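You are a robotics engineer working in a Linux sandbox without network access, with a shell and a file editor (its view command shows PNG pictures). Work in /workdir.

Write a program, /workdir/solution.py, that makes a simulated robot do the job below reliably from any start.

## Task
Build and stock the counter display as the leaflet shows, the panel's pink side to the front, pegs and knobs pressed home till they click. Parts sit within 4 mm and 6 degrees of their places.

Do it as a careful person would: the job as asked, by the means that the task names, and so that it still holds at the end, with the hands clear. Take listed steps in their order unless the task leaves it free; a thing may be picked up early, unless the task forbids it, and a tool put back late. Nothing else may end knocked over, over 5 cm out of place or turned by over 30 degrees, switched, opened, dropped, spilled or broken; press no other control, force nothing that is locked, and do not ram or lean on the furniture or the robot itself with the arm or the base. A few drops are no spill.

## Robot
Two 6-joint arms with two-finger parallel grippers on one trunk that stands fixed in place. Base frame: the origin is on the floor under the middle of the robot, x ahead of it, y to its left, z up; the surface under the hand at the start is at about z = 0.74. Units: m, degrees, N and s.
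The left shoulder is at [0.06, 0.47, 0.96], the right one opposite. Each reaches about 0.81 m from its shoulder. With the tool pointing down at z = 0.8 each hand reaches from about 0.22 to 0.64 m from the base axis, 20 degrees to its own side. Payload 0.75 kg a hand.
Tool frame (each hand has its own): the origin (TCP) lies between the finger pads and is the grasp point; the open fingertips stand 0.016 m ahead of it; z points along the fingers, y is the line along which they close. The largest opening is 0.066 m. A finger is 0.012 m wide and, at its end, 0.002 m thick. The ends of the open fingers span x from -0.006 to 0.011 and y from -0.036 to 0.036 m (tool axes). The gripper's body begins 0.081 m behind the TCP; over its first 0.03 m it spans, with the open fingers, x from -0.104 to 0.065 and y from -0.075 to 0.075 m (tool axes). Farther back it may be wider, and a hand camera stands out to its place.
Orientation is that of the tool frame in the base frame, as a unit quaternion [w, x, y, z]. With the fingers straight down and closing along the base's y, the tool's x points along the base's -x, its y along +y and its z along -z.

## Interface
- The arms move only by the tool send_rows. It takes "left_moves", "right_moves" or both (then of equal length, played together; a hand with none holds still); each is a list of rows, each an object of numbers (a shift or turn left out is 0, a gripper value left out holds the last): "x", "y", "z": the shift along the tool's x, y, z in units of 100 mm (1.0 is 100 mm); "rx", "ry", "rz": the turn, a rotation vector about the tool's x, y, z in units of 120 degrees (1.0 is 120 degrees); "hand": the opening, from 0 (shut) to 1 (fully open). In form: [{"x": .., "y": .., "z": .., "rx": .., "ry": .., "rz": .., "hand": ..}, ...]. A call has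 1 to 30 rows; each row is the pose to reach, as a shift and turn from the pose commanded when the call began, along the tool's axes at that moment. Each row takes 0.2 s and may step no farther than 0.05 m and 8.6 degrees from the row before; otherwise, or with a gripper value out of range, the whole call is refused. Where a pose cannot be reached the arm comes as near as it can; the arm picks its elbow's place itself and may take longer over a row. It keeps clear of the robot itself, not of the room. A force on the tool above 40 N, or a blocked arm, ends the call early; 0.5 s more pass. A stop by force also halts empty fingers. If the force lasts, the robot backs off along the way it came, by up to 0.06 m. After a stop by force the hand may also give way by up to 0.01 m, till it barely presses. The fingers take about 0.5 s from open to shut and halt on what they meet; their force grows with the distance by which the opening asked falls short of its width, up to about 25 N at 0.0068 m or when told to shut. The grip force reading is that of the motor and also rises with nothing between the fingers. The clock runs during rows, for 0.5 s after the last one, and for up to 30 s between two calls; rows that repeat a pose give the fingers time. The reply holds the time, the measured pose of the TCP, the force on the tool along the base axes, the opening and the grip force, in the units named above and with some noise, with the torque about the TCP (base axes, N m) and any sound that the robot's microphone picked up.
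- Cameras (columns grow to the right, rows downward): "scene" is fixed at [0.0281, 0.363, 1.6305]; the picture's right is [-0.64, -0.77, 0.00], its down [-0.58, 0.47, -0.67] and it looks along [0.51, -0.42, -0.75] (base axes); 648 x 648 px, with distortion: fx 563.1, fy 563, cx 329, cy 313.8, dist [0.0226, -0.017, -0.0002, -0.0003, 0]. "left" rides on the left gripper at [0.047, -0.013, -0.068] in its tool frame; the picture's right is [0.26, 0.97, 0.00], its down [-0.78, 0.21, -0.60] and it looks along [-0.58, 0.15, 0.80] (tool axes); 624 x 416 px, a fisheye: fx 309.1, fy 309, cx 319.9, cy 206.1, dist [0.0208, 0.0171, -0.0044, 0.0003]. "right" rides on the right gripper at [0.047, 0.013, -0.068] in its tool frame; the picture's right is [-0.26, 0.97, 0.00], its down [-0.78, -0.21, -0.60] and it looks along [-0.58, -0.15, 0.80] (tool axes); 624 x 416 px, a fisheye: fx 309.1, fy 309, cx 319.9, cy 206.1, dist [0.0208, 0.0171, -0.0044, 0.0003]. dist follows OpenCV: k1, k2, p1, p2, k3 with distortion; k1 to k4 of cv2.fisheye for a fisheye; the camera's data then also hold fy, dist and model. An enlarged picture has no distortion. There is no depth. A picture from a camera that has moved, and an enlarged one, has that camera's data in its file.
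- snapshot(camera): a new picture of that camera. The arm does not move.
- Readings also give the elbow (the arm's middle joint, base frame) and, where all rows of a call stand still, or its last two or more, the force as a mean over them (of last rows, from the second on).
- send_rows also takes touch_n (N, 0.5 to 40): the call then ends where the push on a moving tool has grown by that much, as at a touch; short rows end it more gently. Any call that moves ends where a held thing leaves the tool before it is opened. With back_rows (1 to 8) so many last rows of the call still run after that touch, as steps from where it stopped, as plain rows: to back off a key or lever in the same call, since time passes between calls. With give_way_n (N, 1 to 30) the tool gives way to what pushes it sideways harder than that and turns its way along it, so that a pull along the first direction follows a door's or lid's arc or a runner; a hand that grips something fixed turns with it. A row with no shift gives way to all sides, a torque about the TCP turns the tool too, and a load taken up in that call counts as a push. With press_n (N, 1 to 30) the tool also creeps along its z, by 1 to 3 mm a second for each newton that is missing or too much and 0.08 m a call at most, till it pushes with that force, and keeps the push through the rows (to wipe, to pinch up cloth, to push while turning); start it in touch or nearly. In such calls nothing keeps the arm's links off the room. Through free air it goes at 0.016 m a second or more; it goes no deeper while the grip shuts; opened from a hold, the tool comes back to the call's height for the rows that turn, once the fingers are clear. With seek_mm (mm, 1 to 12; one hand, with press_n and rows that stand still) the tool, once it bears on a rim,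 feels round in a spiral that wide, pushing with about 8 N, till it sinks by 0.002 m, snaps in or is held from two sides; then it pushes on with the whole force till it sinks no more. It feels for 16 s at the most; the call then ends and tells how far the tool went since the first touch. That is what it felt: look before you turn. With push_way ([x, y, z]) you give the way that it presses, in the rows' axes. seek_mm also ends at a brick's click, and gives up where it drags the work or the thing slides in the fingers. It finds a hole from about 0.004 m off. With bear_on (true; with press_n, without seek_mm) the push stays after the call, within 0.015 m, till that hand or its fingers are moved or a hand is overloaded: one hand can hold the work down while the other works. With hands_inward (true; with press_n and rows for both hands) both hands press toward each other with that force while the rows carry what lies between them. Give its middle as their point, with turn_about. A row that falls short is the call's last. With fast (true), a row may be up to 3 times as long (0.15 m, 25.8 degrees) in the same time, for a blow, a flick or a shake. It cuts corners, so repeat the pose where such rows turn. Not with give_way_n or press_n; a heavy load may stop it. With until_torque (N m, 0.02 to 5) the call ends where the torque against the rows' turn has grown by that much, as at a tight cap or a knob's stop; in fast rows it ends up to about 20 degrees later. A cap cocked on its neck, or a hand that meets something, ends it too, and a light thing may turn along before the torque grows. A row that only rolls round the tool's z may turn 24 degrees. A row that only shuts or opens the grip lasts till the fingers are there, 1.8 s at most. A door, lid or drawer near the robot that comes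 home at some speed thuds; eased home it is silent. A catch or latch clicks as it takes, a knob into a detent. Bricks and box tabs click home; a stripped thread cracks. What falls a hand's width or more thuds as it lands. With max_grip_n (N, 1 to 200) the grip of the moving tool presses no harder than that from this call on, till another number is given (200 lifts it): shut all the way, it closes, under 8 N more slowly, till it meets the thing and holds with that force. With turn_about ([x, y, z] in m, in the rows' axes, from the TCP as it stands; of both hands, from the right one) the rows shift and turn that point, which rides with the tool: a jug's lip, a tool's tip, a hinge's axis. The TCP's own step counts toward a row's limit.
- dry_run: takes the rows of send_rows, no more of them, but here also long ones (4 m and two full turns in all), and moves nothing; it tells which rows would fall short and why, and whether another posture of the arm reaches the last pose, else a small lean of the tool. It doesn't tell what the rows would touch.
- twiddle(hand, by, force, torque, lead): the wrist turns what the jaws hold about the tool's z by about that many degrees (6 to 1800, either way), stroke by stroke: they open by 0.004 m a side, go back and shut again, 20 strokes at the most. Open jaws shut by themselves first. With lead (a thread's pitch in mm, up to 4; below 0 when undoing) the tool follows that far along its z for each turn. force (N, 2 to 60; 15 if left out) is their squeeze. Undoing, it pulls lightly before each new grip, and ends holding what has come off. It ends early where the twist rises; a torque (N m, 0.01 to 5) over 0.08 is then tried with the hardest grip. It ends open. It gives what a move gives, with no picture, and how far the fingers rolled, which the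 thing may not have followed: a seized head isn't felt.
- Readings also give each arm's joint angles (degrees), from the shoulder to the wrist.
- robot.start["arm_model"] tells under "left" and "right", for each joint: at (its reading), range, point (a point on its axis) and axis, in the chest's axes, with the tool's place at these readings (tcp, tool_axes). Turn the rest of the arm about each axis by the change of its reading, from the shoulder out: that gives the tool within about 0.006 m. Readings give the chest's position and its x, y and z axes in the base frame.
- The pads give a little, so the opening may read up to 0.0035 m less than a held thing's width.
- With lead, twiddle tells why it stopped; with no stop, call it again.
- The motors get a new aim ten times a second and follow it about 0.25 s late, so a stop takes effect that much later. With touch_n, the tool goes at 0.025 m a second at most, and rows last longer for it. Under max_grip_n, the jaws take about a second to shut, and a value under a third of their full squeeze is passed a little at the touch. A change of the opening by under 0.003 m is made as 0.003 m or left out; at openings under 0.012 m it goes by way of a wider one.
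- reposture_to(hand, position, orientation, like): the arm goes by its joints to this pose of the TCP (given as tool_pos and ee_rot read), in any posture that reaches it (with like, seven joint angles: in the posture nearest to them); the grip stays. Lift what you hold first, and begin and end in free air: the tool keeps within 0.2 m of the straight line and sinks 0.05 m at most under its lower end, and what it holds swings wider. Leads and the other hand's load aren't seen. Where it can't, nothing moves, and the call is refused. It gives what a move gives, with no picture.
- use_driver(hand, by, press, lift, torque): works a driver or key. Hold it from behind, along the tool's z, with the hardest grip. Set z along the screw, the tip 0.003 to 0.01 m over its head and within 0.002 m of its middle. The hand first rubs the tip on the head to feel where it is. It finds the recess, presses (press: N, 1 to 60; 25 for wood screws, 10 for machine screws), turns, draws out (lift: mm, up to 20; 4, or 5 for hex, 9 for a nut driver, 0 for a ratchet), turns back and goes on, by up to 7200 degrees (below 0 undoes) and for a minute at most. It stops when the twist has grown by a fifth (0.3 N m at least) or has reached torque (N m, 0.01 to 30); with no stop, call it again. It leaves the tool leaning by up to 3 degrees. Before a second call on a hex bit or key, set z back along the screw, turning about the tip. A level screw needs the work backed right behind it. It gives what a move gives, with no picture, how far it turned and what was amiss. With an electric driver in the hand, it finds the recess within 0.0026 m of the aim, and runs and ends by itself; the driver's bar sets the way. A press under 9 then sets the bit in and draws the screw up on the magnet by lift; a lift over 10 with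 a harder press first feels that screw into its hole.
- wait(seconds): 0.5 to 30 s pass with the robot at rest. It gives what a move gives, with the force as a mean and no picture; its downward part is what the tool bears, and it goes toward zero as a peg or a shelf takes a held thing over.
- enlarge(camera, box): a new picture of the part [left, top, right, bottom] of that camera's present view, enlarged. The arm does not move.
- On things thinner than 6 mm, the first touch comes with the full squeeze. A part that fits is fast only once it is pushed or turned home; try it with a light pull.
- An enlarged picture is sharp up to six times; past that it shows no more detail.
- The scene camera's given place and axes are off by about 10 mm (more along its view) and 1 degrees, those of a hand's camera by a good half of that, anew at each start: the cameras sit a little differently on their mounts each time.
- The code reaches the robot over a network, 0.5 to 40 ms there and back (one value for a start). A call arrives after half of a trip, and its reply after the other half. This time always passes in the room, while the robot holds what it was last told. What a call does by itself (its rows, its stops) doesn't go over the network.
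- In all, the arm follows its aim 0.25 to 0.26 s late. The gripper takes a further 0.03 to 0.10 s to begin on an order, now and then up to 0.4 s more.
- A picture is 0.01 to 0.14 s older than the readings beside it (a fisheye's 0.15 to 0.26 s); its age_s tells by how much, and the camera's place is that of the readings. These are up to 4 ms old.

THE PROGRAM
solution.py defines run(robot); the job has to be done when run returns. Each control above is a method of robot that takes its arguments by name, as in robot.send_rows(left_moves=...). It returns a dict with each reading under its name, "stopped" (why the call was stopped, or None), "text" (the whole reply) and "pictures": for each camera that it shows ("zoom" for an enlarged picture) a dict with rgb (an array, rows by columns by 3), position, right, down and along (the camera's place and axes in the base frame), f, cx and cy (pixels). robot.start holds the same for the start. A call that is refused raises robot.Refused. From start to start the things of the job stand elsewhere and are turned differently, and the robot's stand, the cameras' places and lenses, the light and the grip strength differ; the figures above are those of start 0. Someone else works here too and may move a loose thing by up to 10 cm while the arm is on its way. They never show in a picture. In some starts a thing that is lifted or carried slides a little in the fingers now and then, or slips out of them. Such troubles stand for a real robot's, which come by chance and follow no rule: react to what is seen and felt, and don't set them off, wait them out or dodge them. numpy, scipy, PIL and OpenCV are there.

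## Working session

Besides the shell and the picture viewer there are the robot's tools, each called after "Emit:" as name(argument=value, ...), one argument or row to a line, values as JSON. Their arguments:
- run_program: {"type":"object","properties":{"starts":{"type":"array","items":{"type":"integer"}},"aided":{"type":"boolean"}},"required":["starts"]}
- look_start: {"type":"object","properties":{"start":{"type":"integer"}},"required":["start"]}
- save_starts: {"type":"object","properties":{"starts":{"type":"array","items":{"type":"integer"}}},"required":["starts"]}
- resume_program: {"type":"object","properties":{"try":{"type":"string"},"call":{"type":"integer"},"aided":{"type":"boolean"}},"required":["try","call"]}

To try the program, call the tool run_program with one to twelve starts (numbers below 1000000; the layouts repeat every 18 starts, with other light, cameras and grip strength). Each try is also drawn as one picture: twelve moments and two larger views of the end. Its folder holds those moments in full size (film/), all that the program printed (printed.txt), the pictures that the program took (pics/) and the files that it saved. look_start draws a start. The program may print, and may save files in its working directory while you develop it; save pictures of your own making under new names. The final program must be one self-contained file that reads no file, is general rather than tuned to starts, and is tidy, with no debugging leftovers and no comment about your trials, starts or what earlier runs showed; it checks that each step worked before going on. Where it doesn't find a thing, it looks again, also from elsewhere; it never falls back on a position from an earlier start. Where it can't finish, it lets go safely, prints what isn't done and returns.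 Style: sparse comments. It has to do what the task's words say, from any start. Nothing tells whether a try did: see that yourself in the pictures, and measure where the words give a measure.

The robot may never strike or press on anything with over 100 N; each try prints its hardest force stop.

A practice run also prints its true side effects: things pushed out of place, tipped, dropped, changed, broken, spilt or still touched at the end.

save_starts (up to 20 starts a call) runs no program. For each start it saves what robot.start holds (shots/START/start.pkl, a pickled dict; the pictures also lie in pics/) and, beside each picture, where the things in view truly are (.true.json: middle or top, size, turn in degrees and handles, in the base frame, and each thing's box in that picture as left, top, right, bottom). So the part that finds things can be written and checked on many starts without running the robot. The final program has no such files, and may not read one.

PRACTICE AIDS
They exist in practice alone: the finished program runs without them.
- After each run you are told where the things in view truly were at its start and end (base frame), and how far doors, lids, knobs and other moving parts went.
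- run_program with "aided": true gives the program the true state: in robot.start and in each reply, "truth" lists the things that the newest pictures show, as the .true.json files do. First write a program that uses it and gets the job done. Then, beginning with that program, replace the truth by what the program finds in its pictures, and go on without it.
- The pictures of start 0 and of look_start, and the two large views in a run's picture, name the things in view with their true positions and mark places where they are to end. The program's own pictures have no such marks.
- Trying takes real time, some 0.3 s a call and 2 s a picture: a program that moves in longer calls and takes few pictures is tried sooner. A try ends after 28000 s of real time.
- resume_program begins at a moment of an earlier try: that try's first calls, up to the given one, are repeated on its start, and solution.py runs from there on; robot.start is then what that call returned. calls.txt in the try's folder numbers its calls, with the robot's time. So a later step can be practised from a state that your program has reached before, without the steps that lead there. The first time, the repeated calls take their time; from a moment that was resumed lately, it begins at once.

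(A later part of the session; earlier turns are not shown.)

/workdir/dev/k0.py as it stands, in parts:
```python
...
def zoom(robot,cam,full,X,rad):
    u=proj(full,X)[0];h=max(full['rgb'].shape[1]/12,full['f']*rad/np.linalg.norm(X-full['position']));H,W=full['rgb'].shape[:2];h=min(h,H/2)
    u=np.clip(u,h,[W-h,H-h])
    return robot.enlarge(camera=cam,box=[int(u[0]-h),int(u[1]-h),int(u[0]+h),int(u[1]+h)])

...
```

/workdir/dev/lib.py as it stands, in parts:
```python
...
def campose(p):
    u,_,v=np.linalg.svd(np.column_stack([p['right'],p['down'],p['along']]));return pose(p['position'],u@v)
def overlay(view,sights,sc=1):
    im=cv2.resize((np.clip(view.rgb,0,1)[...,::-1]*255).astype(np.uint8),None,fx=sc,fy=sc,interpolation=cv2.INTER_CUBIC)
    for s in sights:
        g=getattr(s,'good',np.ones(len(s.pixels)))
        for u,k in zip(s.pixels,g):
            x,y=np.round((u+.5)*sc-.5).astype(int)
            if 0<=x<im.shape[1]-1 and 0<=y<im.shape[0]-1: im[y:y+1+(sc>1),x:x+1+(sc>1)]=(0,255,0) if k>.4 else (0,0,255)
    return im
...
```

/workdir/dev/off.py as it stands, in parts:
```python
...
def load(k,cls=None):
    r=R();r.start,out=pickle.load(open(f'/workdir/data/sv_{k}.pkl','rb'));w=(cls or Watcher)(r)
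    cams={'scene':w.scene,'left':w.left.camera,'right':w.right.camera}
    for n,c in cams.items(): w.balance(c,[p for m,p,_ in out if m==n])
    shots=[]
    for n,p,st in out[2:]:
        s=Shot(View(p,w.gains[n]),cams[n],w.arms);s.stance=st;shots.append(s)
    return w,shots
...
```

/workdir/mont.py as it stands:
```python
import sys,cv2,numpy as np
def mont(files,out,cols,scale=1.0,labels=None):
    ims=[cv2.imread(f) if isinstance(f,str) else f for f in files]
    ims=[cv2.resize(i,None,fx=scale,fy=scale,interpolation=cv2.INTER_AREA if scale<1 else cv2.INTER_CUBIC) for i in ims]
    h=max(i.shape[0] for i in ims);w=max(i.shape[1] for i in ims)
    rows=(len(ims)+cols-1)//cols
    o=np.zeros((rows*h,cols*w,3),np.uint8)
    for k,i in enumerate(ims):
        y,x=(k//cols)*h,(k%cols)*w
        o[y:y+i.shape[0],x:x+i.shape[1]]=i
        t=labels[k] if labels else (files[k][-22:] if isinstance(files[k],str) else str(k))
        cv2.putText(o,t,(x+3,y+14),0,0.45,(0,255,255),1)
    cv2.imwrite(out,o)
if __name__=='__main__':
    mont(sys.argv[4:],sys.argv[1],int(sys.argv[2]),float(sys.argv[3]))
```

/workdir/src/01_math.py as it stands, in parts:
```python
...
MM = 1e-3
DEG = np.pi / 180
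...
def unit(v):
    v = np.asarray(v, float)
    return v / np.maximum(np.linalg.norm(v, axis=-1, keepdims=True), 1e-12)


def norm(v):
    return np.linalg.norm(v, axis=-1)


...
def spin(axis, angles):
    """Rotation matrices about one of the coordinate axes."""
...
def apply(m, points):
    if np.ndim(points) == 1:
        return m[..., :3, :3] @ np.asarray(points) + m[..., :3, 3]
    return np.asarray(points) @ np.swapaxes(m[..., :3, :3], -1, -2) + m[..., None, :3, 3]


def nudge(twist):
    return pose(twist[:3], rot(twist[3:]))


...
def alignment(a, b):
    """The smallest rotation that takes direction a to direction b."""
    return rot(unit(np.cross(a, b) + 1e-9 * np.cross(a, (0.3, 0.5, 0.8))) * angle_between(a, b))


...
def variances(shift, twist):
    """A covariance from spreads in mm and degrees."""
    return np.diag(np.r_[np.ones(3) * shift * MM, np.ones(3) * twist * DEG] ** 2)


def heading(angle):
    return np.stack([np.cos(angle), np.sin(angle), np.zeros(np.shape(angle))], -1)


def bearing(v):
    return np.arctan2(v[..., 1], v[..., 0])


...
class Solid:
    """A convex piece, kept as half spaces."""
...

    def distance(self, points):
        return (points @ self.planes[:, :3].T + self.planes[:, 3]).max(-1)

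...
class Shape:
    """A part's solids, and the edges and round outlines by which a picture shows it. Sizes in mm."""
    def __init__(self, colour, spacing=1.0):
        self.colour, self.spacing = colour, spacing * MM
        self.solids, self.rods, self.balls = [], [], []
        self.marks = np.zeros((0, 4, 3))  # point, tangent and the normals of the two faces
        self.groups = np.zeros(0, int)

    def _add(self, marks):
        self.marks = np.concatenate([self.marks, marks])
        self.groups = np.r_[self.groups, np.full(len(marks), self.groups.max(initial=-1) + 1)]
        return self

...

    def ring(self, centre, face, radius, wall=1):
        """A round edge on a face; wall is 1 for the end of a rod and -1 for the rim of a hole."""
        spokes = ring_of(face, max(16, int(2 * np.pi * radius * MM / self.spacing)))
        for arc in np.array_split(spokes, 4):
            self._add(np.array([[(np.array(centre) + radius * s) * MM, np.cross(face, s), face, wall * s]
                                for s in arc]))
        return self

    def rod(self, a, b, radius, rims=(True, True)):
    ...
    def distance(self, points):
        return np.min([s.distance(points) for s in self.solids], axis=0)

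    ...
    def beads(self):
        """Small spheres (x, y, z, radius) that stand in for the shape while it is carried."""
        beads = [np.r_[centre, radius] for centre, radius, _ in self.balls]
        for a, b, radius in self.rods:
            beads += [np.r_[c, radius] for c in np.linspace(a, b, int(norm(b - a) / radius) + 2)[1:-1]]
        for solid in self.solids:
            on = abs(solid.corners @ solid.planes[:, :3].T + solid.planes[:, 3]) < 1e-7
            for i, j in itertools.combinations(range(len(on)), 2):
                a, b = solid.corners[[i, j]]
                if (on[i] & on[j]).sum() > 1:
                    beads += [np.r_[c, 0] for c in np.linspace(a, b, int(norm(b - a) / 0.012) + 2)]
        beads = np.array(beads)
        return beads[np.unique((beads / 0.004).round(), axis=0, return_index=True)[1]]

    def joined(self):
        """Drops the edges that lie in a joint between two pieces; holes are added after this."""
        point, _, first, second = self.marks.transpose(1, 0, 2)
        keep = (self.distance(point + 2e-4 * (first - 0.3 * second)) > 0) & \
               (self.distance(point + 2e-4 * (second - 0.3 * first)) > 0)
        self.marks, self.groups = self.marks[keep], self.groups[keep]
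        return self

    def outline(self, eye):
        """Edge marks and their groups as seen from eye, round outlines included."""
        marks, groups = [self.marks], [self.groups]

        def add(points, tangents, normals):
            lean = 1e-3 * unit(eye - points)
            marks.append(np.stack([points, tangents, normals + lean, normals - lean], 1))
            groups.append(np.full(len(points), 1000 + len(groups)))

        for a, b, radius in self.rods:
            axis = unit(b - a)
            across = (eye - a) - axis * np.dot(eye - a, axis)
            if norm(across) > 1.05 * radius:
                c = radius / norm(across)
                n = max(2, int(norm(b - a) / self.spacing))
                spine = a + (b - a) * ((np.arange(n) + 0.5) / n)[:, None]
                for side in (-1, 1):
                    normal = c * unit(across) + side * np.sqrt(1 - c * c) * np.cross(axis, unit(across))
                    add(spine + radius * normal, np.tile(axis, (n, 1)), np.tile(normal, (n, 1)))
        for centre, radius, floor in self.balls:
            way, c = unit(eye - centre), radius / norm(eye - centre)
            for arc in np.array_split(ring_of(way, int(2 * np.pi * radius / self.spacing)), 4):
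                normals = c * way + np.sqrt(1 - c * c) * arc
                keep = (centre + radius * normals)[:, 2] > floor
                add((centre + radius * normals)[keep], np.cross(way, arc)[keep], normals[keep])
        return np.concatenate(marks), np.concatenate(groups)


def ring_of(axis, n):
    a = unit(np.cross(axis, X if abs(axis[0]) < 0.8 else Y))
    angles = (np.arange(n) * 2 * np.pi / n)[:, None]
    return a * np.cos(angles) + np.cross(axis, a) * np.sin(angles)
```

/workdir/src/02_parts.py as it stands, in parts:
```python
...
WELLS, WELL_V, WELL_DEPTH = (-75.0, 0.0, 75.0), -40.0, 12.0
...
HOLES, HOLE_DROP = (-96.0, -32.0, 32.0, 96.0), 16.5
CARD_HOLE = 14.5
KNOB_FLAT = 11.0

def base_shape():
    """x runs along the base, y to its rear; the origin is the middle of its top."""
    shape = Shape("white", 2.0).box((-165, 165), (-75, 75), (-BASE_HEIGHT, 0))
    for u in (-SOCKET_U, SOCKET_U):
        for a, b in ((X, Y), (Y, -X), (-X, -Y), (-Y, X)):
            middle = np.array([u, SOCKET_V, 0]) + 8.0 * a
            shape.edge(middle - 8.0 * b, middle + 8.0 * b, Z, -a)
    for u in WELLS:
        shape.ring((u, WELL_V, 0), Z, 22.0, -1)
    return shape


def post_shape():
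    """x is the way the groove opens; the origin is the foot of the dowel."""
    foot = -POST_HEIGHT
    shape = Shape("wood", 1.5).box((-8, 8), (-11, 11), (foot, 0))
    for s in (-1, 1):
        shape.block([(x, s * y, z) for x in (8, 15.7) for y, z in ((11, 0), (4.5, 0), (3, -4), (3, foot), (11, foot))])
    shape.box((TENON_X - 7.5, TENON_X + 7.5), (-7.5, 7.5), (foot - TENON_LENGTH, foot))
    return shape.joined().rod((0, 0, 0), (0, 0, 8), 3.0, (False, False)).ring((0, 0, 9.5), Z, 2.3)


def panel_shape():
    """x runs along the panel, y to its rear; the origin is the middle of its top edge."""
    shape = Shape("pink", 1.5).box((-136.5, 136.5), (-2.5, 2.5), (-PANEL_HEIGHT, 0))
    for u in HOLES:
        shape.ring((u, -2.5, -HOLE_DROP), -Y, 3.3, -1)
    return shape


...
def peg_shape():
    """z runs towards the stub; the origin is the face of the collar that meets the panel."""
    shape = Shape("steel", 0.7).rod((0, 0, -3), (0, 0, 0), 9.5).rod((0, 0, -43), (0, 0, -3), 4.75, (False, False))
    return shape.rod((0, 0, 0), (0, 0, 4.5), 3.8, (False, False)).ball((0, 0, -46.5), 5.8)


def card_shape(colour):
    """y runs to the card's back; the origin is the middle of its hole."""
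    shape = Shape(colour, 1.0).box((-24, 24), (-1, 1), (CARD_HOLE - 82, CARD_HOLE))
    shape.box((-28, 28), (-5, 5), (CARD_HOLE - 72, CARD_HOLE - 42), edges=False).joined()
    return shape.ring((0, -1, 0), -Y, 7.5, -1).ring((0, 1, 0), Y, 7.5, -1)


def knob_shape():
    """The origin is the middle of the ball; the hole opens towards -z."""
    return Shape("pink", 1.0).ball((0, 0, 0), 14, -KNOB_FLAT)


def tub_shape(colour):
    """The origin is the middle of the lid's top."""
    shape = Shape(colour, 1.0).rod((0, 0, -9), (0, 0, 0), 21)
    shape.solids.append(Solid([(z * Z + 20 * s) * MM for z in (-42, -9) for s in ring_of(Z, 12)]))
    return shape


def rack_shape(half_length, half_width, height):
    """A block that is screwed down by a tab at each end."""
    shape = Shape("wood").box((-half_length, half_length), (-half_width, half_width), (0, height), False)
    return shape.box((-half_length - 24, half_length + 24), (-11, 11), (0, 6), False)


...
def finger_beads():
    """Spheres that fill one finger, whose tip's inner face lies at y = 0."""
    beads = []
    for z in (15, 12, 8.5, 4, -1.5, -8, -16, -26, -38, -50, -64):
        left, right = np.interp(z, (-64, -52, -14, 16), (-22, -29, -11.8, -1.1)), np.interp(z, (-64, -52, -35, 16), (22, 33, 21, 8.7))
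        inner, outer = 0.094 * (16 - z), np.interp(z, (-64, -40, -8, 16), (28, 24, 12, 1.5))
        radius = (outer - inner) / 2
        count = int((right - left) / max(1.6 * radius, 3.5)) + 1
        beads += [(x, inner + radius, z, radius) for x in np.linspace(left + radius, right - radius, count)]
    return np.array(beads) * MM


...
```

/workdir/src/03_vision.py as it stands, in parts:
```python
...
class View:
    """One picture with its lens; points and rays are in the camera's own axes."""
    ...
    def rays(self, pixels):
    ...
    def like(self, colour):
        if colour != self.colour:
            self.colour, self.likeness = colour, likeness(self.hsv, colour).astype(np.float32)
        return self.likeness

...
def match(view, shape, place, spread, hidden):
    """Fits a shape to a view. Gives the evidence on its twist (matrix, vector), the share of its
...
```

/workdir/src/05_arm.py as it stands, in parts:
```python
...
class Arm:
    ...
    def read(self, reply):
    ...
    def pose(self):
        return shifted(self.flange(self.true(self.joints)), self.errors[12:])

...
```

Emit:
run_program(
  starts=[3,9,6,0],
)

```text
start 3: the program ran to its end; ended at 208 s after 121 calls; force stops 0; side effects: none; picture: runs/020_start3/film.png
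truly, at the start (base frame, m): display base middle [0.566, -0.106, 0.757], turned -87.0 degrees; grooved post middle [0.555, 0.28, 0.854], turned -180.0 degrees; grooved post middle [0.555, 0.21, 0.854], turned -180.0 degrees; pink peg panel middle [0.746, 0.2, 0.81], turned -90.0 degrees; header sign middle [0.695, 0.2, 0.769], turned -90.0 degrees; red hair tie card middle [0.625, -0.442, 0.784], turned -90.0 degrees; yellow hair tie card middle [0.565, -0.358, 0.784], turned -90.0 degrees; blue hair tie card middle [0.625, -0.358, 0.784], turned -90.0 degrees; purple hair tie card middle [0.565, -0.442, 0.784], turned -90.0 degrees; black elastics tub middle [0.41, -0.153, 0.761], turned 78.0 degrees; orange elastics tub middle [0.589, 0.129, 0.761], turned -105.0 degrees; green elastics tub middle [0.328, -0.154, 0.761], turned -139.0 degrees; pink post knob middle [0.46, 0.248, 0.76], turned -90.0 degrees; pink post knob middle [0.361, 0.002, 0.752], turned 44.0 degrees; display peg middle [0.466, -0.331, 0.761], turned -90.0 degrees; display peg middle [0.466, -0.377, 0.761], turned -90.0 degrees
truly, at the end (base frame, m): display base middle [0.361, -0.009, 0.757], turned -87.0 degrees; grooved post middle [0.555, 0.28, 0.854], turned -180.0 degrees; grooved post middle [0.555, 0.21, 0.854], turned -180.0 degrees; pink peg panel middle [0.746, 0.2, 0.81], turned -90.0 degrees; header sign middle [0.695, 0.2, 0.769], turned -90.0 degrees; red hair tie card middle [0.625, -0.442, 0.784], turned -90.0 degrees; yellow hair tie card middle [0.565, -0.358, 0.784], turned -90.0 degrees; blue hair tie card middle [0.625, -0.358, 0.784], turned -90.0 degrees; purple hair tie card middle [0.565, -0.442, 0.784], turned -90.0 degrees; black elastics tub middle [0.34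, -0.32, 0.761], turned 18.0 degrees; orange elastics tub middle [0.379, 0.241, 0.761], turned -105.0 degrees; green elastics tub middle [0.261, -0.301, 0.761], turned -169.0 degrees; pink post knob middle [0.46, 0.248, 0.76], turned -90.0 degrees; pink post knob middle [0.28, 0.238, 0.752], turned -16.0 degrees; display peg middle [0.466, -0.331, 0.761], turned -90.0 degrees; display peg middle [0.466, -0.377, 0.761], turned -90.0 degrees
CHECKPOINT survey call 25
base[0.361,-0.01,0.774] black[0.34,-0.322,0.783] orang[0.379,0.241,0.782] green[0.26,-0.302,0.783] knob[0.281,0.238,0.753] knob[0.462,0.249,0.758]
CHECKPOINT base call 121
234.67620611190796 20.177736191

start 9: the program ran to its end; ended at 327 s after 189 calls; force stops 0; side effects: none; picture: runs/020_start9/film.png
truly, at the start (base frame, m): display base middle [0.64, -0.129, 0.757], turned 98.0 degrees; grooved post middle [0.555, 0.28, 0.854], turned -180.0 degrees; grooved post middle [0.555, 0.21, 0.854], turned -180.0 degrees; pink peg panel middle [0.746, 0.2, 0.81], turned -90.0 degrees; header sign middle [0.695, 0.2, 0.769], turned -90.0 degrees; red hair tie card middle [0.625, -0.442, 0.784], turned -90.0 degrees; yellow hair tie card middle [0.565, -0.358, 0.784], turned -90.0 degrees; blue hair tie card middle [0.625, -0.358, 0.784], turned -90.0 degrees; purple hair tie card middle [0.565, -0.442, 0.784], turned -90.0 degrees; black elastics tub middle [0.516, 0.097, 0.761], turned -58.0 degrees; orange elastics tub middle [0.503, -0.26, 0.761], turned -177.0 degrees; green elastics tub middle [0.375, -0.324, 0.761], turned 89.0 degrees; pink post knob middle [0.402, 0.293, 0.752], turned 83.0 degrees; pink post knob middle [0.458, 0.104, 0.752], turned -138.0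 degrees; display peg middle [0.466, -0.331, 0.761], turned -90.0 degrees; display peg middle [0.466, -0.377, 0.761], turned -90.0 degrees
truly, at the end (base frame, m): display base middle [0.356, -0.011, 0.757], turned -89.0 degrees; grooved post middle [0.555, 0.28, 0.854], turned -180.0 degrees; grooved post middle [0.555, 0.21, 0.854], turned -180.0 degrees; pink peg panel middle [0.746, 0.2, 0.81], turned -90.0 degrees; header sign middle [0.695, 0.2, 0.769], turned -90.0 degrees; red hair tie card middle [0.625, -0.442, 0.784], turned -90.0 degrees; yellow hair tie card middle [0.562, -0.359, 0.784], turned -90.0 degrees; blue hair tie card middle [0.625, -0.358, 0.784], turned -90.0 degrees; purple hair tie card middle [0.565, -0.442, 0.784], turned -90.0 degrees; black elastics tub middle [0.331, 0.238, 0.761], turned -118.0 degrees; orange elastics tub middle [0.356, -0.418, 0.761], turned 124.0 degrees; green elastics tub middle [0.276, -0.36, 0.761], turned 89.0 degrees; pink post knob middle [0.402, 0.293, 0.752], turned 83.0 degrees; pink post knob middle [0.448, 0.36, 0.752], turned -140.0 degrees; display peg middle [0.466, -0.331, 0.761], turned -90.0 degrees; display peg middle [0.466, -0.377, 0.761], turned -90.0 degrees
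CHECKPOINT survey call 25
base[0.361,-0.01,0.774] black[0.341,0.24,0.782] orang[0.36,-0.419,0.782] green[0.281,-0.359,0.782] knob[0.461,0.36,0.758] knob[0.413,0.294,0.751]
CHECKPOINT base call 189
405.8115999698639 52.408679549

start 6: the program ran to its end; ended at 281 s after 180 calls; force stops 0; side effects: none; picture: runs/020_start6/film.png
truly, at the start (base frame, m): display base middle [0.577, -0.071, 0.757], turned 90.0 degrees; grooved post middle [0.555, 0.28, 0.854], turned -180.0 degrees; grooved post middle [0.555, 0.21, 0.854], turned -180.0 degrees; pink peg panel middle [0.746, 0.2, 0.81], turned -90.0 degrees; header sign middle [0.695, 0.2, 0.769], turned -90.0 degrees; red hair tie card middle [0.625, -0.442, 0.784], turned -90.0 degrees; yellow hair tie card middle [0.565, -0.358, 0.784], turned -90.0 degrees; blue hair tie card middle [0.625, -0.358, 0.784], turned -90.0 degrees; purple hair tie card middle [0.565, -0.442, 0.784], turned -90.0 degrees; black elastics tub middle [0.393, 0.206, 0.761], turned 9.0 degrees; orange elastics tub middle [0.376, -0.051, 0.761], turned 50.0 degrees; green elastics tub middle [0.393, 0.123, 0.761], turned -21.0 degrees; pink post knob middle [0.46, 0.248, 0.76], turned -90.0 degrees; pink post knob middle [0.427, 0.019, 0.752], turned 119.0 degrees; display peg middle [0.466, -0.331, 0.761], turned -90.0 degrees; display peg middle [0.466, -0.377, 0.761], turned -90.0 degrees
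truly, at the end (base frame, m): display base middle [0.359, -0.009, 0.757], turned -86.0 degrees; grooved post middle [0.555, 0.28, 0.854], turned -180.0 degrees; grooved post middle [0.555, 0.21, 0.854], turned -180.0 degrees; pink peg panel middle [0.746, 0.2, 0.81], turned -90.0 degrees; header sign middle [0.695, 0.2, 0.769], turned -90.0 degrees; red hair tie card middle [0.625, -0.442, 0.784], turned -90.0 degrees; yellow hair tie card middle [0.565, -0.358, 0.784], turned -90.0 degrees; blue hair tie card middle [0.625, -0.358, 0.784], turned -90.0 degrees; purple hair tie card middle [0.565, -0.442, 0.784], turned -90.0 degrees; black elastics tub middle [0.36, 0.238, 0.761], turned -51.0 degrees; orange elastics tub middle [0.341, -0.401, 0.761], turned -10.0 degrees; green elastics tub middle [0.26, 0.237, 0.761], turned 15.0 degrees; pink post knob middle [0.46, 0.248, 0.76], turned -90.0 degrees; pink post knob middle [0.38, 0.317, 0.752], turned 82.0 degrees; display peg middle [0.466, -0.331, 0.761], turned -90.0 degrees; display peg middle [0.466, -0.377, 0.761], turned -90.0 degrees
CHECKPOINT survey call 25
base[0.358,-0.008,0.774] black[0.36,0.24,0.781] orang[0.336,-0.4,0.782] green[0.259,0.24,0.782] knob[0.379,0.321,0.751] knob[0.459,0.25,0.758]
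CHECKPOINT base call 180
328.8335962295532 30.08277315

start 0: the program crashed; ended at 221 s after 97 calls; force stops 0; side effects: none; picture: runs/020_start0/film.png
truly, at the start (base frame, m): display base middle [0.605, -0.134, 0.757], turned -91.0 degrees; grooved post middle [0.555, 0.28, 0.854], turned -180.0 degrees; grooved post middle [0.555, 0.21, 0.854], turned -180.0 degrees; pink peg panel middle [0.746, 0.2, 0.81], turned -90.0 degrees; header sign middle [0.695, 0.2, 0.769], turned -90.0 degrees; red hair tie card middle [0.625, -0.442, 0.784], turned -90.0 degrees; yellow hair tie card middle [0.565, -0.358, 0.784], turned -90.0 degrees; blue hair tie card middle [0.625, -0.358, 0.784], turned -90.0 degrees; purple hair tie card middle [0.565, -0.442, 0.784], turned -90.0 degrees; black elastics tub middle [0.466, 0.053, 0.761], turned 86.0 degrees; orange elastics tub middle [0.322, -0.303, 0.761], turned 94.0 degrees; green elastics tub middle [0.43, -0.168, 0.761], turned 79.0 degrees; pink post knob middle [0.505, 0.294, 0.752], turned -87.0 degrees; pink post knob middle [0.532, 0.142, 0.754], turned 82.0 degrees; display peg middle [0.466, -0.331, 0.761], turned -90.0 degrees; display peg middle [0.466, -0.377, 0.761], turned -90.0 degrees
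truly, at the end (base frame, m): display base middle [0.605, -0.134, 0.757], turned -91.0 degrees; grooved post middle [0.555, 0.28, 0.854], turned -180.0 degrees; grooved post middle [0.555, 0.21, 0.854], turned 180.0 degrees; pink peg panel middle [0.746, 0.2, 0.81], turned -90.0 degrees; header sign middle [0.695, 0.2, 0.769], turned -90.0 degrees; red hair tie card middle [0.625, -0.442, 0.784], turned -90.0 degrees; yellow hair tie card middle [0.565, -0.358, 0.784], turned -90.0 degrees; blue hair tie card middle [0.625, -0.358, 0.784], turned -90.0 degrees; purple hair tie card middle [0.565, -0.442, 0.784], turned -90.0 degrees; black elastics tub middle [0.364, 0.248, 0.761], turned 26.0 degrees; orange elastics tub middle [0.322, -0.303, 0.761], turned 94.0 degrees; green elastics tub middle [0.377, -0.368, 0.761], turned 19.0 degrees; pink post knob middle [0.506, 0.294, 0.752], turned -88.0 degrees; pink post knob middle [0.532, 0.142, 0.754], turned 82.0 degrees; display peg middle [0.466, -0.331, 0.761], turned -90.0 degrees; display peg middle [0.466, -0.377, 0.761], turned -90.0 degrees
CHECKPOINT survey call 25
Traceback (most recent call last):
  File "solution.py", line 6, in run
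    job.persist(job.bring_base);where(job,[job.base]+job.tubs+job.knobs);checkpoint(job,'base');print(time.time()-t0,time.process_time())
    ~~~~~~~~~~~^^^^^^^^^^^^^^^^
  File "/workdir/src/09_handling.py", line 153, in persist
    return step(*parts)
  File "/workdir/src/10_base.py", line 183, in bring_base
    self.set_aside(body, swept)
    ~~~~~~~~~~~~~~^^^^^^^^^^^^^
  File "/workdir/src/10_base.py", line 134, in set_aside
    arm, opening = self.take_round(body, targets)
                   ~~~~~~~~~~~~~~~^^^^^^^^^^^^^^^
  File "/workdir/src/10_base.py", line 121, in take_round
    self.approach(arm, body, grasp, opening, level(3, 0) if tub else variances(np.array([2, 2, 2]), 0), 0.04)
    ~~~~~~~~~~~~~^^^^^^^^^^^^^^^^^^^^^^^^^^^^^^^^^^^^^^^^^^^^^^^^^^^^^^^^^^^^^^^^^^^^^^^^^^^^^^^^^^^^^^^^^^^^
  File "/workdir/src/09_handling.py", line 94, in approach
    raise Lost(body)
lib.Lost: the knob is not where it was
```

```bash
cd /workdir; grep -h "LEG\|again" runs/020_start*/log.txt | cut -c1-110; grep -v "^#" runs/020_start0/log.txt | head; ls runs/020_start0/pics/*.png | tail -22 | tr '\n' ' '; python3 mont.py v/a.png 4 0.5 $(ls runs/020_start0/pics/*zoom.png | tail -8)
```

```text
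the knob is not where it was; trying again
the knob is not where it was; trying again
the knob is not where it was; trying again
the knob is not where it was; trying again
LEG True True [-4. -2.] -1.3 [ 1.3 -0.2 -0.2] 0.0127 [22.1 10.3  0. ]
LEG True True [-6. -5.] -4.6 [-1.1  0.6  0.7] 0.0133 [17.8 10.3  0.3]
LEG True True [-2.  1.] 1.3 [-4.9  4.7  4.3] 0.0127 [17.6  6.5 -0.1]
LEG True True [-1.  6.] 1.7 [-1.9  1.6  1.5] 0.0127 [  0.1 -14.4   2. ]
LEG True True [4. 9.] 5.5 [-0.1 -0.8 -0.4] 0.0137 [ -7.3 -20.7  -0.9]
LEG True True [3. 7.] 5.2 [ 3.5 -7.1 -4.8] 0.0149 [10.4 24.3  0.5]
LEG True True [3. 7.] 5.2 [  8.7 -13.8  -9.5] 0.0162 [ 9.2 19.8  0. ]
LEG True True [1. 0.] 2.8 [ 0.1  0.6 -0.2] 0.0307 [-16.   25.4   4.6]
LEG True True [-6.  3.] 2.4 [ 0.1 -0.4 -0.1] 0.0307 [16.7 13.9 -4.6]
LEG True True [ 0. -4.] 0.1 [ 0.8 -0.6 -1.2] 0.0307 [-19.2  -8.3   3.9]
LEG True True [-5.  0.] 2.2 [0.7 0.  0. ] 0.0126 [21.5 12.9 -2.7]
LEG True True [-5. -2.] 3.3 [-0.2 -0.9 -0.5] 0.0132 [17.6 10.9  0.7]
LEG True True [-10.  10.] 5.9 [-0.2 -4.4 -3.1] 0.0145 [ 9.4  5.6 -1.3]
LEG True True [-12.  18.] 6.8 [  3.4 -11.9  -8.4] 0.0155 [ -9.3 -11.    0.6]
LEG True True [-5. 23.] 8.7 [  7.7 -18.  -12.5] 0.0172 [ -5.8 -13.6  -0.3]
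LEG True False [-4. -3.] 1.0 [-0.1 -0.4  0.1] 0.0309 [17.8 13.2 -0.8]
LEG True True [-3.  7.] 3.6 [0.  0.4 0.3] 0.0134 [ -1.8 -21.5   2.5]
LEG True True [12. 12.] 9.2 [-0.  -4.8 -3.5] 0.0151 [-15.6 -26.3   2.2]
LEG True True [8. 8.] 8.9 [  5.7 -16.4 -11.5] 0.0181 [16.2 32.8 -3.5]
LEG True True [-4.  1.] 3.9 [-0.6 -0.1  0.1] 0.0132 [14.3 14.8 -3.2]
LEG True True [-3.  1.] 3.7 [ 2.5  4.5 -3.8] 0.0145 [-15.3 -17.3   6.7]
LEG True True [-2.  2.] 3.3 [ 8.3  9.8 -8.2] 0.0151 [-6.9 -4.2  7.9]
the knob is not where it was; trying again
LEG True True [-4.  6.] 0.5 [-0.1 -0.  -0.1] 0.0146 [25.5 18.6 -5.3]
LEG True True [-4.  6.] 0.5 [-0.6  0.  -0.1] 0.0146 [-16.4  10.5   6.1]
LEG True True [-4.  6.] 0.6 [-1.1 -1.6 -0.7] 0.0148 [-16.3  10.6   3.8]
LEG True True [ 0. -2.] 0.3 [ 0.  -0.3 -0.1] 0.0304 [23.6  9.1 -4.4]
LEG True True [-6.  4.] 2.8 [ 0.   0.2 -0.2] 0.0308 [17.8 12.  -3.8]
LEG True True [ 2. -3.] 0.2 [ 0.9 -0.5 -1.4] 0.0308 [-19.5  -8.1   5.6]
LEG True True [-7. -0.] 1.8 [-0.1 -0.1 -0.1] 0.0128 [19.7 12.4 -3. ]
LEG True True [-7.  1.] 4.0 [-0.3 -0.8 -0.5] 0.0133 [16.6  7.9 -4.8]
LEG True True [-12.  12.] 7.2 [ 1.4 -5.3 -3.8] 0.0148 [ 9.3  5.5 -8.5]
LEG True True [-8. 22.] 7.7 [  5.3 -13.9  -9.7] 0.016 [ -8.6 -11.6  -0.3]
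LEG True True [1. 7.] 2.1 [0.3 0.1 0.1] 0.0128 [ -2.3 -18.3   3.8]
LEG True True [-1.  7.] 4.7 [ 0.9 -1.  -0.6] 0.0135 [ -0.5 -20.3   0. ]
LEG True True [22. -8.] 4.2 [ 1.1 -5.8 -4.1] 0.0146 [ 6.  21.  -5.8]
LEG True True [-7.  3.] 1.7 [  3.5 -10.9  -7.8] 0.0146 [ -2.7 -28.7   4.1]
LEG True True [ 8. -9.] -2.4 [  4.2 -12.3  -8.7] 0.014 [-15.7 -21.2   1.7]
LEG True True [-6.  2.] 0.2 [-0.2 -0.1  0.1] 0.0128 [10.8  8.9 -3.2]
LEG True True [1. 0.] 1.1 [-1.  -0.3 -0. ] 0.0128 [-15.3  -7.8   5.9]
the knob is not where it was; trying again
the knob is not where it was; trying again
the knob is not where it was; trying again
the knob is not where it was; trying again
the knob is not where it was
runs/020_start0/pics/030_right.png runs/020_start0/pics/034_zoom.png runs/020_start0/pics/037_zoom.png runs/020_start0/pics/050_zoom.png runs/020_start0/pics/054_zoom.png runs/020_start0/pics/074_zoom.png runs/020_start0/pics/078_left.png runs/020_start0/pics/081_left.png runs/020_start0/pics/083_left.png runs/020_start0/pics/086_zoom.png runs/020_start0/pics/089_left.png runs/020_start0/pics/092_left.png runs/020_start0/pics/094_left.png runs/020_start0/pics/097_zoom.png runs/020_start0/pics/100_left.png runs/020_start0/pics/103_left.png runs/020_start0/pics/105_left.png runs/020_start0/pics/108_zoom.png runs/020_start0/pics/111_left.png runs/020_start0/pics/114_left.png runs/020_start0/pics/118_left.png runs/020_start0/pics/121_zoom.png 
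```

View /workdir/v/a.png

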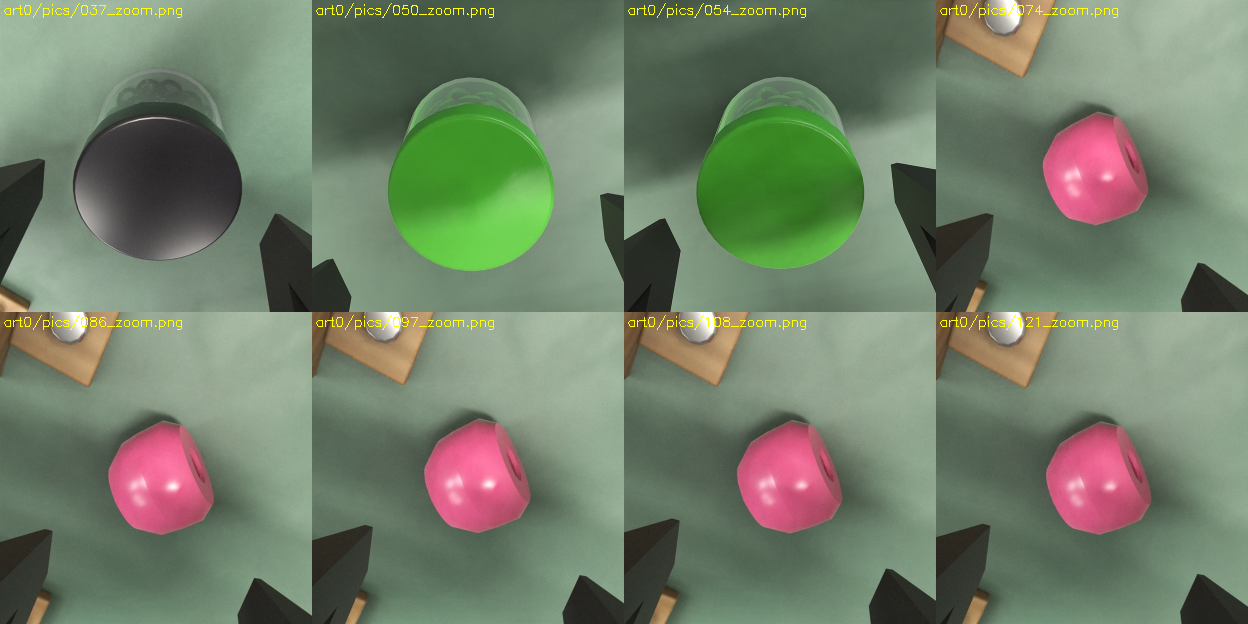

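```bash
cd /workdir; python3 - <<'EOF'
import cv2,glob
from mont import mont
a=cv2.imread('runs/020_start0/pics/074_zoom.png')[190:480,180:470]
fs=sorted(glob.glob('runs/020_start9/pics/*zoom.png'))+sorted(glob.glob('runs/020_start3/pics/*zoom.png'))
import numpy as np
ims=[cv2.resize(a,None,fx=2.15,fy=2.15,interpolation=cv2.INTER_CUBIC)]
for f in fs:
    i=cv2.imread(f);h=cv2.cvtColor(i,cv2.COLOR_BGR2HSV)
    m=((h[...,0]>160)&(h[...,1]>100))
    if m[150:470,150:470].mean()>.15: ims.append(i);print(f,i.shape)
mont(ims[:6],'v/a.png',3,.8)
EOF
```

```text
runs/020_start9/pics/090_zoom.png (624, 624, 3)
runs/020_start9/pics/104_zoom.png (624, 624, 3)
runs/020_start9/pics/106_zoom.png (624, 624, 3)
runs/020_start3/pics/084_zoom.png (624, 624, 3)
runs/020_start3/pics/086_zoom.png (624, 624, 3)
```

View /workdir/v/a.png

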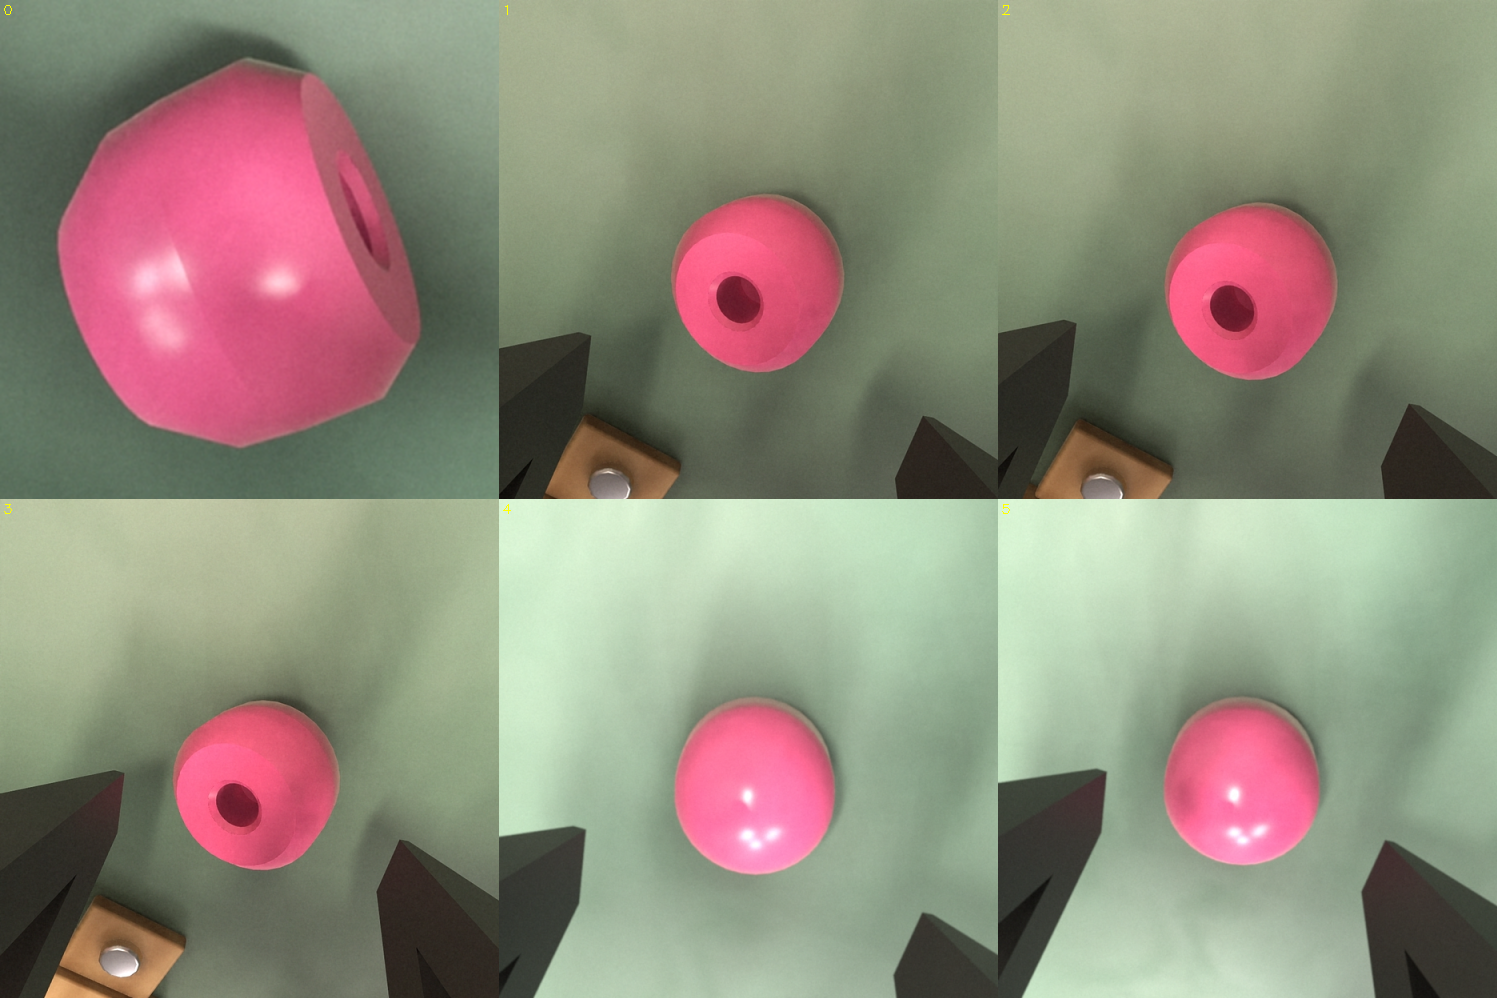

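```bash
cd /workdir; python3 - <<'EOF'
s=open('src/01_math.py').read()
s=s.replace('''        self.solids, self.rods, self.balls = [], [], []
''','''        self.solids, self.rods, self.creases = [], [], []
''')
a=s.index('    def ring(self');b=s.index('    def distance(self, points):\n        return np.min')
s=s[:a]+'''    def arcs(self, radius, z, first, second):
        """Marks on a circle round the z axis; the faces' normals are given by their radial and axial parts."""
        spokes = ring_of(Z, max(16, int(2 * np.pi * radius * MM / self.spacing)))
        marks = [(radius * spokes + z * Z) * MM, np.cross(Z, spokes)] + [unit(a * spokes + b * Z) for a, b in (first, second)]
        return np.array_split(np.stack(marks, 1), 4)

    def hole(self, centre, face, radius, chamfer=0.0):
        """The rim of a round hole in a face."""
        turned = alignment(Z, face)
        for marks in self.arcs(radius, 0, (-chamfer, 1), (-1, 0)):
            self._add(marks @ turned.T + np.outer((1, 0, 0, 0), centre) * MM)
        return self

    def lathe(self, *profile, sharp=()):
        """A convex piece turned round the z axis, from (radius, z) points that rise. Only the sharp ones of
        them show as edges where they aren't on the outline."""
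        profile = np.array(profile, float)
        self.solids.append(Solid([(r * s + z * Z) * MM for r, z in profile for s in ring_of(Z, 12)]))
        self.rods += [np.r_[a, b] * MM for a, b in zip(profile, profile[1:])]
        normals = [(0, -1), *np.diff(profile, axis=0)[:, ::-1] * [1, -1], (0, 1)]
        for k, (radius, z) in enumerate(profile):
            for marks in self.arcs(radius, z, normals[k], normals[k + 1]) if radius else ():
                self._add(marks) if k in sharp else self.creases.append(marks)
        return self

'''+s[b:]
a=s.index('        beads = [np.r_[centre, radius] for centre');b=s.index('        for solid in self.solids:\n            on =')
s=s[:a]+'        beads = []\n'+s[b:]
a=s.index('    def outline(self, eye):');b=s.index('def ring_of(')
s=s[:a]+'''    def outline(self, eye):
        """Edge marks and their groups as seen from eye, round outlines included."""
        extra = [marks[((marks[:, 2:] * (eye - marks[:, :1])).sum(-1) > 0).sum(1) == 1] for marks in self.creases]
        for r0, z0, r1, z1 in self.rods:
            taper = (r0 - r1) / (z1 - z0)
            cosine = (r0 - (eye[2] - z0) * taper) / max(norm(eye[:2]), 1e-9)
            for side in (-1, 1) if abs(cosine) < 0.95 else ():
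                spoke = heading(bearing(eye) + side * np.arccos(cosine))
                a, b = r0 * spoke + z0 * Z, r1 * spoke + z1 * Z
                n = max(2, int(norm(b - a) / self.spacing))
                normal, lean = unit(spoke + taper * Z), 1e-3 * unit(eye - a)
                extra.append(np.array([[a + (b - a) * (i + 0.5) / n, unit(b - a), normal + lean, normal - lean]
                                       for i in range(n)]))
        groups = [np.full(len(marks), 1000 + k) for k, marks in enumerate(extra)]
        return np.concatenate([self.marks] + extra), np.concatenate([self.groups] + groups)


'''+s[b:]
open('src/01_math.py','w').write(s)

s=open('src/02_parts.py').read()
s=s.replace("shape.ring((u, WELL_V, 0), Z, 22.0, -1)","shape.hole((u, WELL_V, 0), Z, 22.0)")
s=s.replace("shape.joined().rod((0, 0, 0), (0, 0, 8), 3.0, (False, False)).ring((0, 0, 9.5), Z, 2.3)","shape.joined().lathe((3, 0), (3, 8), (2.3, 9.5))")
s=s.replace("shape.ring((u, -2.5, -HOLE_DROP), -Y, 3.3, -1)","shape.hole((u, -2.5, -HOLE_DROP), -Y, 3.3)")
a=s.index('    shape = Shape("steel", 0.7)');b=s.index('def card_shape')
s=s[:a]+'''    shape = Shape("steel", 0.7).lathe((9.5, -3), (9.5, 0), sharp=(0, 1)).lathe((4.75, -43), (4.75, -3))
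    ball = [(5.8 * np.sin(a), -46.5 - 5.8 * np.cos(a)) for a in np.arange(0, 130, 18) * DEG]
    return shape.lathe((3.8, 0), (3.8, 4.5)).lathe(*ball)


'''+s[b:]
s=s.replace("shape.ring((0, -1, 0), -Y, 7.5, -1).ring((0, 1, 0), Y, 7.5, -1)","shape.hole((0, -1, 0), -Y, 7.5).hole((0, 1, 0), Y, 7.5)")
a=s.index('def knob_shape');b=s.index('def rack_shape')
s=s[:a]+'''def knob_shape():
    """The origin is the knob's middle; the hole opens towards -z."""
    shape = Shape("pink", 0.8).lathe((11, -KNOB_FLAT), (14, -8.5), (13, 3.5), (8, 9.5), (0, 12.5))
    return shape.hole((0, 0, -KNOB_FLAT), -Z, 3.4, 1.0)


def tub_shape(colour):
    """The origin is the middle of the lid's top."""
    shape = Shape(colour, 1.0).lathe((21, -9), (21, 0), sharp=(0, 1))
    shape.solids.append(Solid([(z * Z + 20 * s) * MM for z in (-42, -9) for s in ring_of(Z, 12)]))
    return shape


'''+s[b:]
s=s.replace("KNOB_FLAT = 11.0","KNOB_FLAT = 12.5")
open('src/02_parts.py','w').write(s)
EOF
cat runs/020_start0/pics/074_zoom.json; ls runs/020_start0/pics/074*; grep -n "zoom\|enlarge" runs/020_start9/log.txt | head -30
```

```text
{"position": [0.5797, 0.1594, 0.8807], "right": [0.4303, -0.8987, -0.0855], "down": [-0.7178, -0.3981, 0.5712], "along": [-0.5474, -0.1843, -0.8163], "f": 919.5, "cx": 336.7, "cy": 581.7, "age_s": 0.24}runs/020_start0/pics/074_zoom.json
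runs/020_start0/pics/074_zoom.png
28:#28 enlarge {'camera': 'left', 'box': [224, 30, 402, 208]} 
30:#30 enlarge {'camera': 'left', 'box': [204, 29, 421, 246]} 
47:#47 enlarge {'camera': 'right', 'box': [229, 35, 400, 206]} 
49:#49 enlarge {'camera': 'right', 'box': [214, 43, 413, 243]} 
60:#60 enlarge {'camera': 'right', 'box': [232, 37, 403, 208]} 
62:#62 enlarge {'camera': 'right', 'box': [214, 44, 413, 243]} 
72:#72 enlarge {'camera': 'left', 'box': [223, 28, 403, 208]} 
84:#83 enlarge {'camera': 'left', 'box': [227, 32, 408, 212]} 
86:#85 enlarge {'camera': 'left', 'box': [203, 33, 419, 249]} 
```

```bash
cd /workdir; python3 - <<'EOF'
s=open('src/02_parts.py').read()
s=s.replace('''    shape = Shape("pink", 0.8).lathe((11, -KNOB_FLAT), (14, -8.5), (13, 3.5), (8, 9.5), (0, 12.5))
    return shape.hole((0, 0, -KNOB_FLAT), -Z, 3.4, 1.0)
''','''    upper = (14, -8.5), (13, 3.5), (8, 9.5), (0, 12.5)
    shape = Shape("pink", 0.8).lathe((11, -KNOB_FLAT), *upper)
    shape.solids = Shape("pink").lathe((12, -11), *upper).solids
    return shape.hole((0, 0, -11), -Z, 3.2, 1.0)
''')
open('src/02_parts.py','w').write(s)
EOF
cd dev; cat > kn.py <<'EOF'
from lib import *
def pic(f):
    p=json.load(open(f+'.json'));p['rgb']=cv2.imread(f+'.png')[...,::-1];return p
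sh=knob_shape();ims=[]
for f in ['020_start0/pics/074_zoom','020_start0/pics/121_zoom','020_start9/pics/090_zoom','020_start9/pics/106_zoom','020_start3/pics/084_zoom','020_start3/pics/086_zoom']:
    p=pic('/workdir/runs/'+f);v=View(p);cam=campose(p)
    m=v.like('pink')>.5;yy,xx=np.nonzero(m);ray=v.rays([xx.mean(),yy.mean()]);c=apply(cam,ray*v.focal[0]*.0133/np.sqrt(m.sum()/np.pi)/ray[2]**1.5)
    res=[];t0=time.time()
    for tilt,az in [(0,0)]+[(t,a) for t,n in((53,6),(95,8),(130,6),(159,4)) for a in np.arange(n)*360/n]:
        pl=inv(cam)@pose(c,spin(2,az*DEG)@spin(1,tilt*DEG))
        r=match(v,sh,pl,variances(2.5,np.array([14,14,.01])),nothing)
        ax=(cam@pl@nudge(r[4]))[:3,2]
        res.append((r[2]*r[3],r[2],tilt,az,round(np.arccos(ax[2])/DEG),round(bearing(ax)/DEG),r[5]))
    res.sort(key=lambda r:-r[0]);print(f,round(time.time()-t0,1),[(round(r[0]),round(r[1],2),r[4],r[5]) for r in res[:6]])
    ims.append(overlay(v,[res[0][-1]])[140:500,140:500])
mont(ims,'/workdir/v/a.png',3,1.3)
EOF
python3 kn.py | sed 's/np.float64//g'
```

```text
020_start0/pics/074_zoom 1.8 [(57, np.float32(0.63), 92, 142), (31, np.float32(0.46), 36, -107), (25, np.float32(0.43), 54, 170), (21, np.float32(0.38), 47, -58), (19, np.float32(0.37), 62, 132), (16, np.float32(0.35), 72, 36)]
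020_start0/pics/121_zoom 1.7 [(58, np.float32(0.63), 92, 142), (37, np.float32(0.52), 52, 126), (28, np.float32(0.45), 37, -107), (26, np.float32(0.44), 54, 171), (25, np.float32(0.41), 49, -58), (19, np.float32(0.37), 71, 37)]
020_start9/pics/090_zoom 1.7 [(42, np.float32(0.53), 56, -4), (36, np.float32(0.48), 159, -164), (35, np.float32(0.49), 48, 74), (31, np.float32(0.46), 53, -176), (31, np.float32(0.47), 48, -128), (29, np.float32(0.41), 147, -132)]
020_start9/pics/106_zoom 1.7 [(41, np.float32(0.55), 88, -86), (41, np.float32(0.53), 47, 57), (34, np.float32(0.46), 156, -87), (32, np.float32(0.48), 57, -170), (30, np.float32(0.5), 12, -37), (25, np.float32(0.39), 108, 92)]
020_start3/pics/084_zoom 1.6 [(79, np.float32(0.87), 20, -82), (46, np.float32(0.56), 50, -60), (37, np.float32(0.52), 46, -123), (35, np.float32(0.46), 154, -84), (35, np.float32(0.5), 52, -177), (30, np.float32(0.45), 50, 59)]
020_start3/pics/086_zoom 1.6 [(47, np.float32(0.58), 45, -124), (38, np.float32(0.54), 173, 145), (37, np.float32(0.5), 46, -177), (36, np.float32(0.49), 85, -81), (36, np.float32(0.5), 144, 119), (35, np.float32(0.46), 154, -65)]
```

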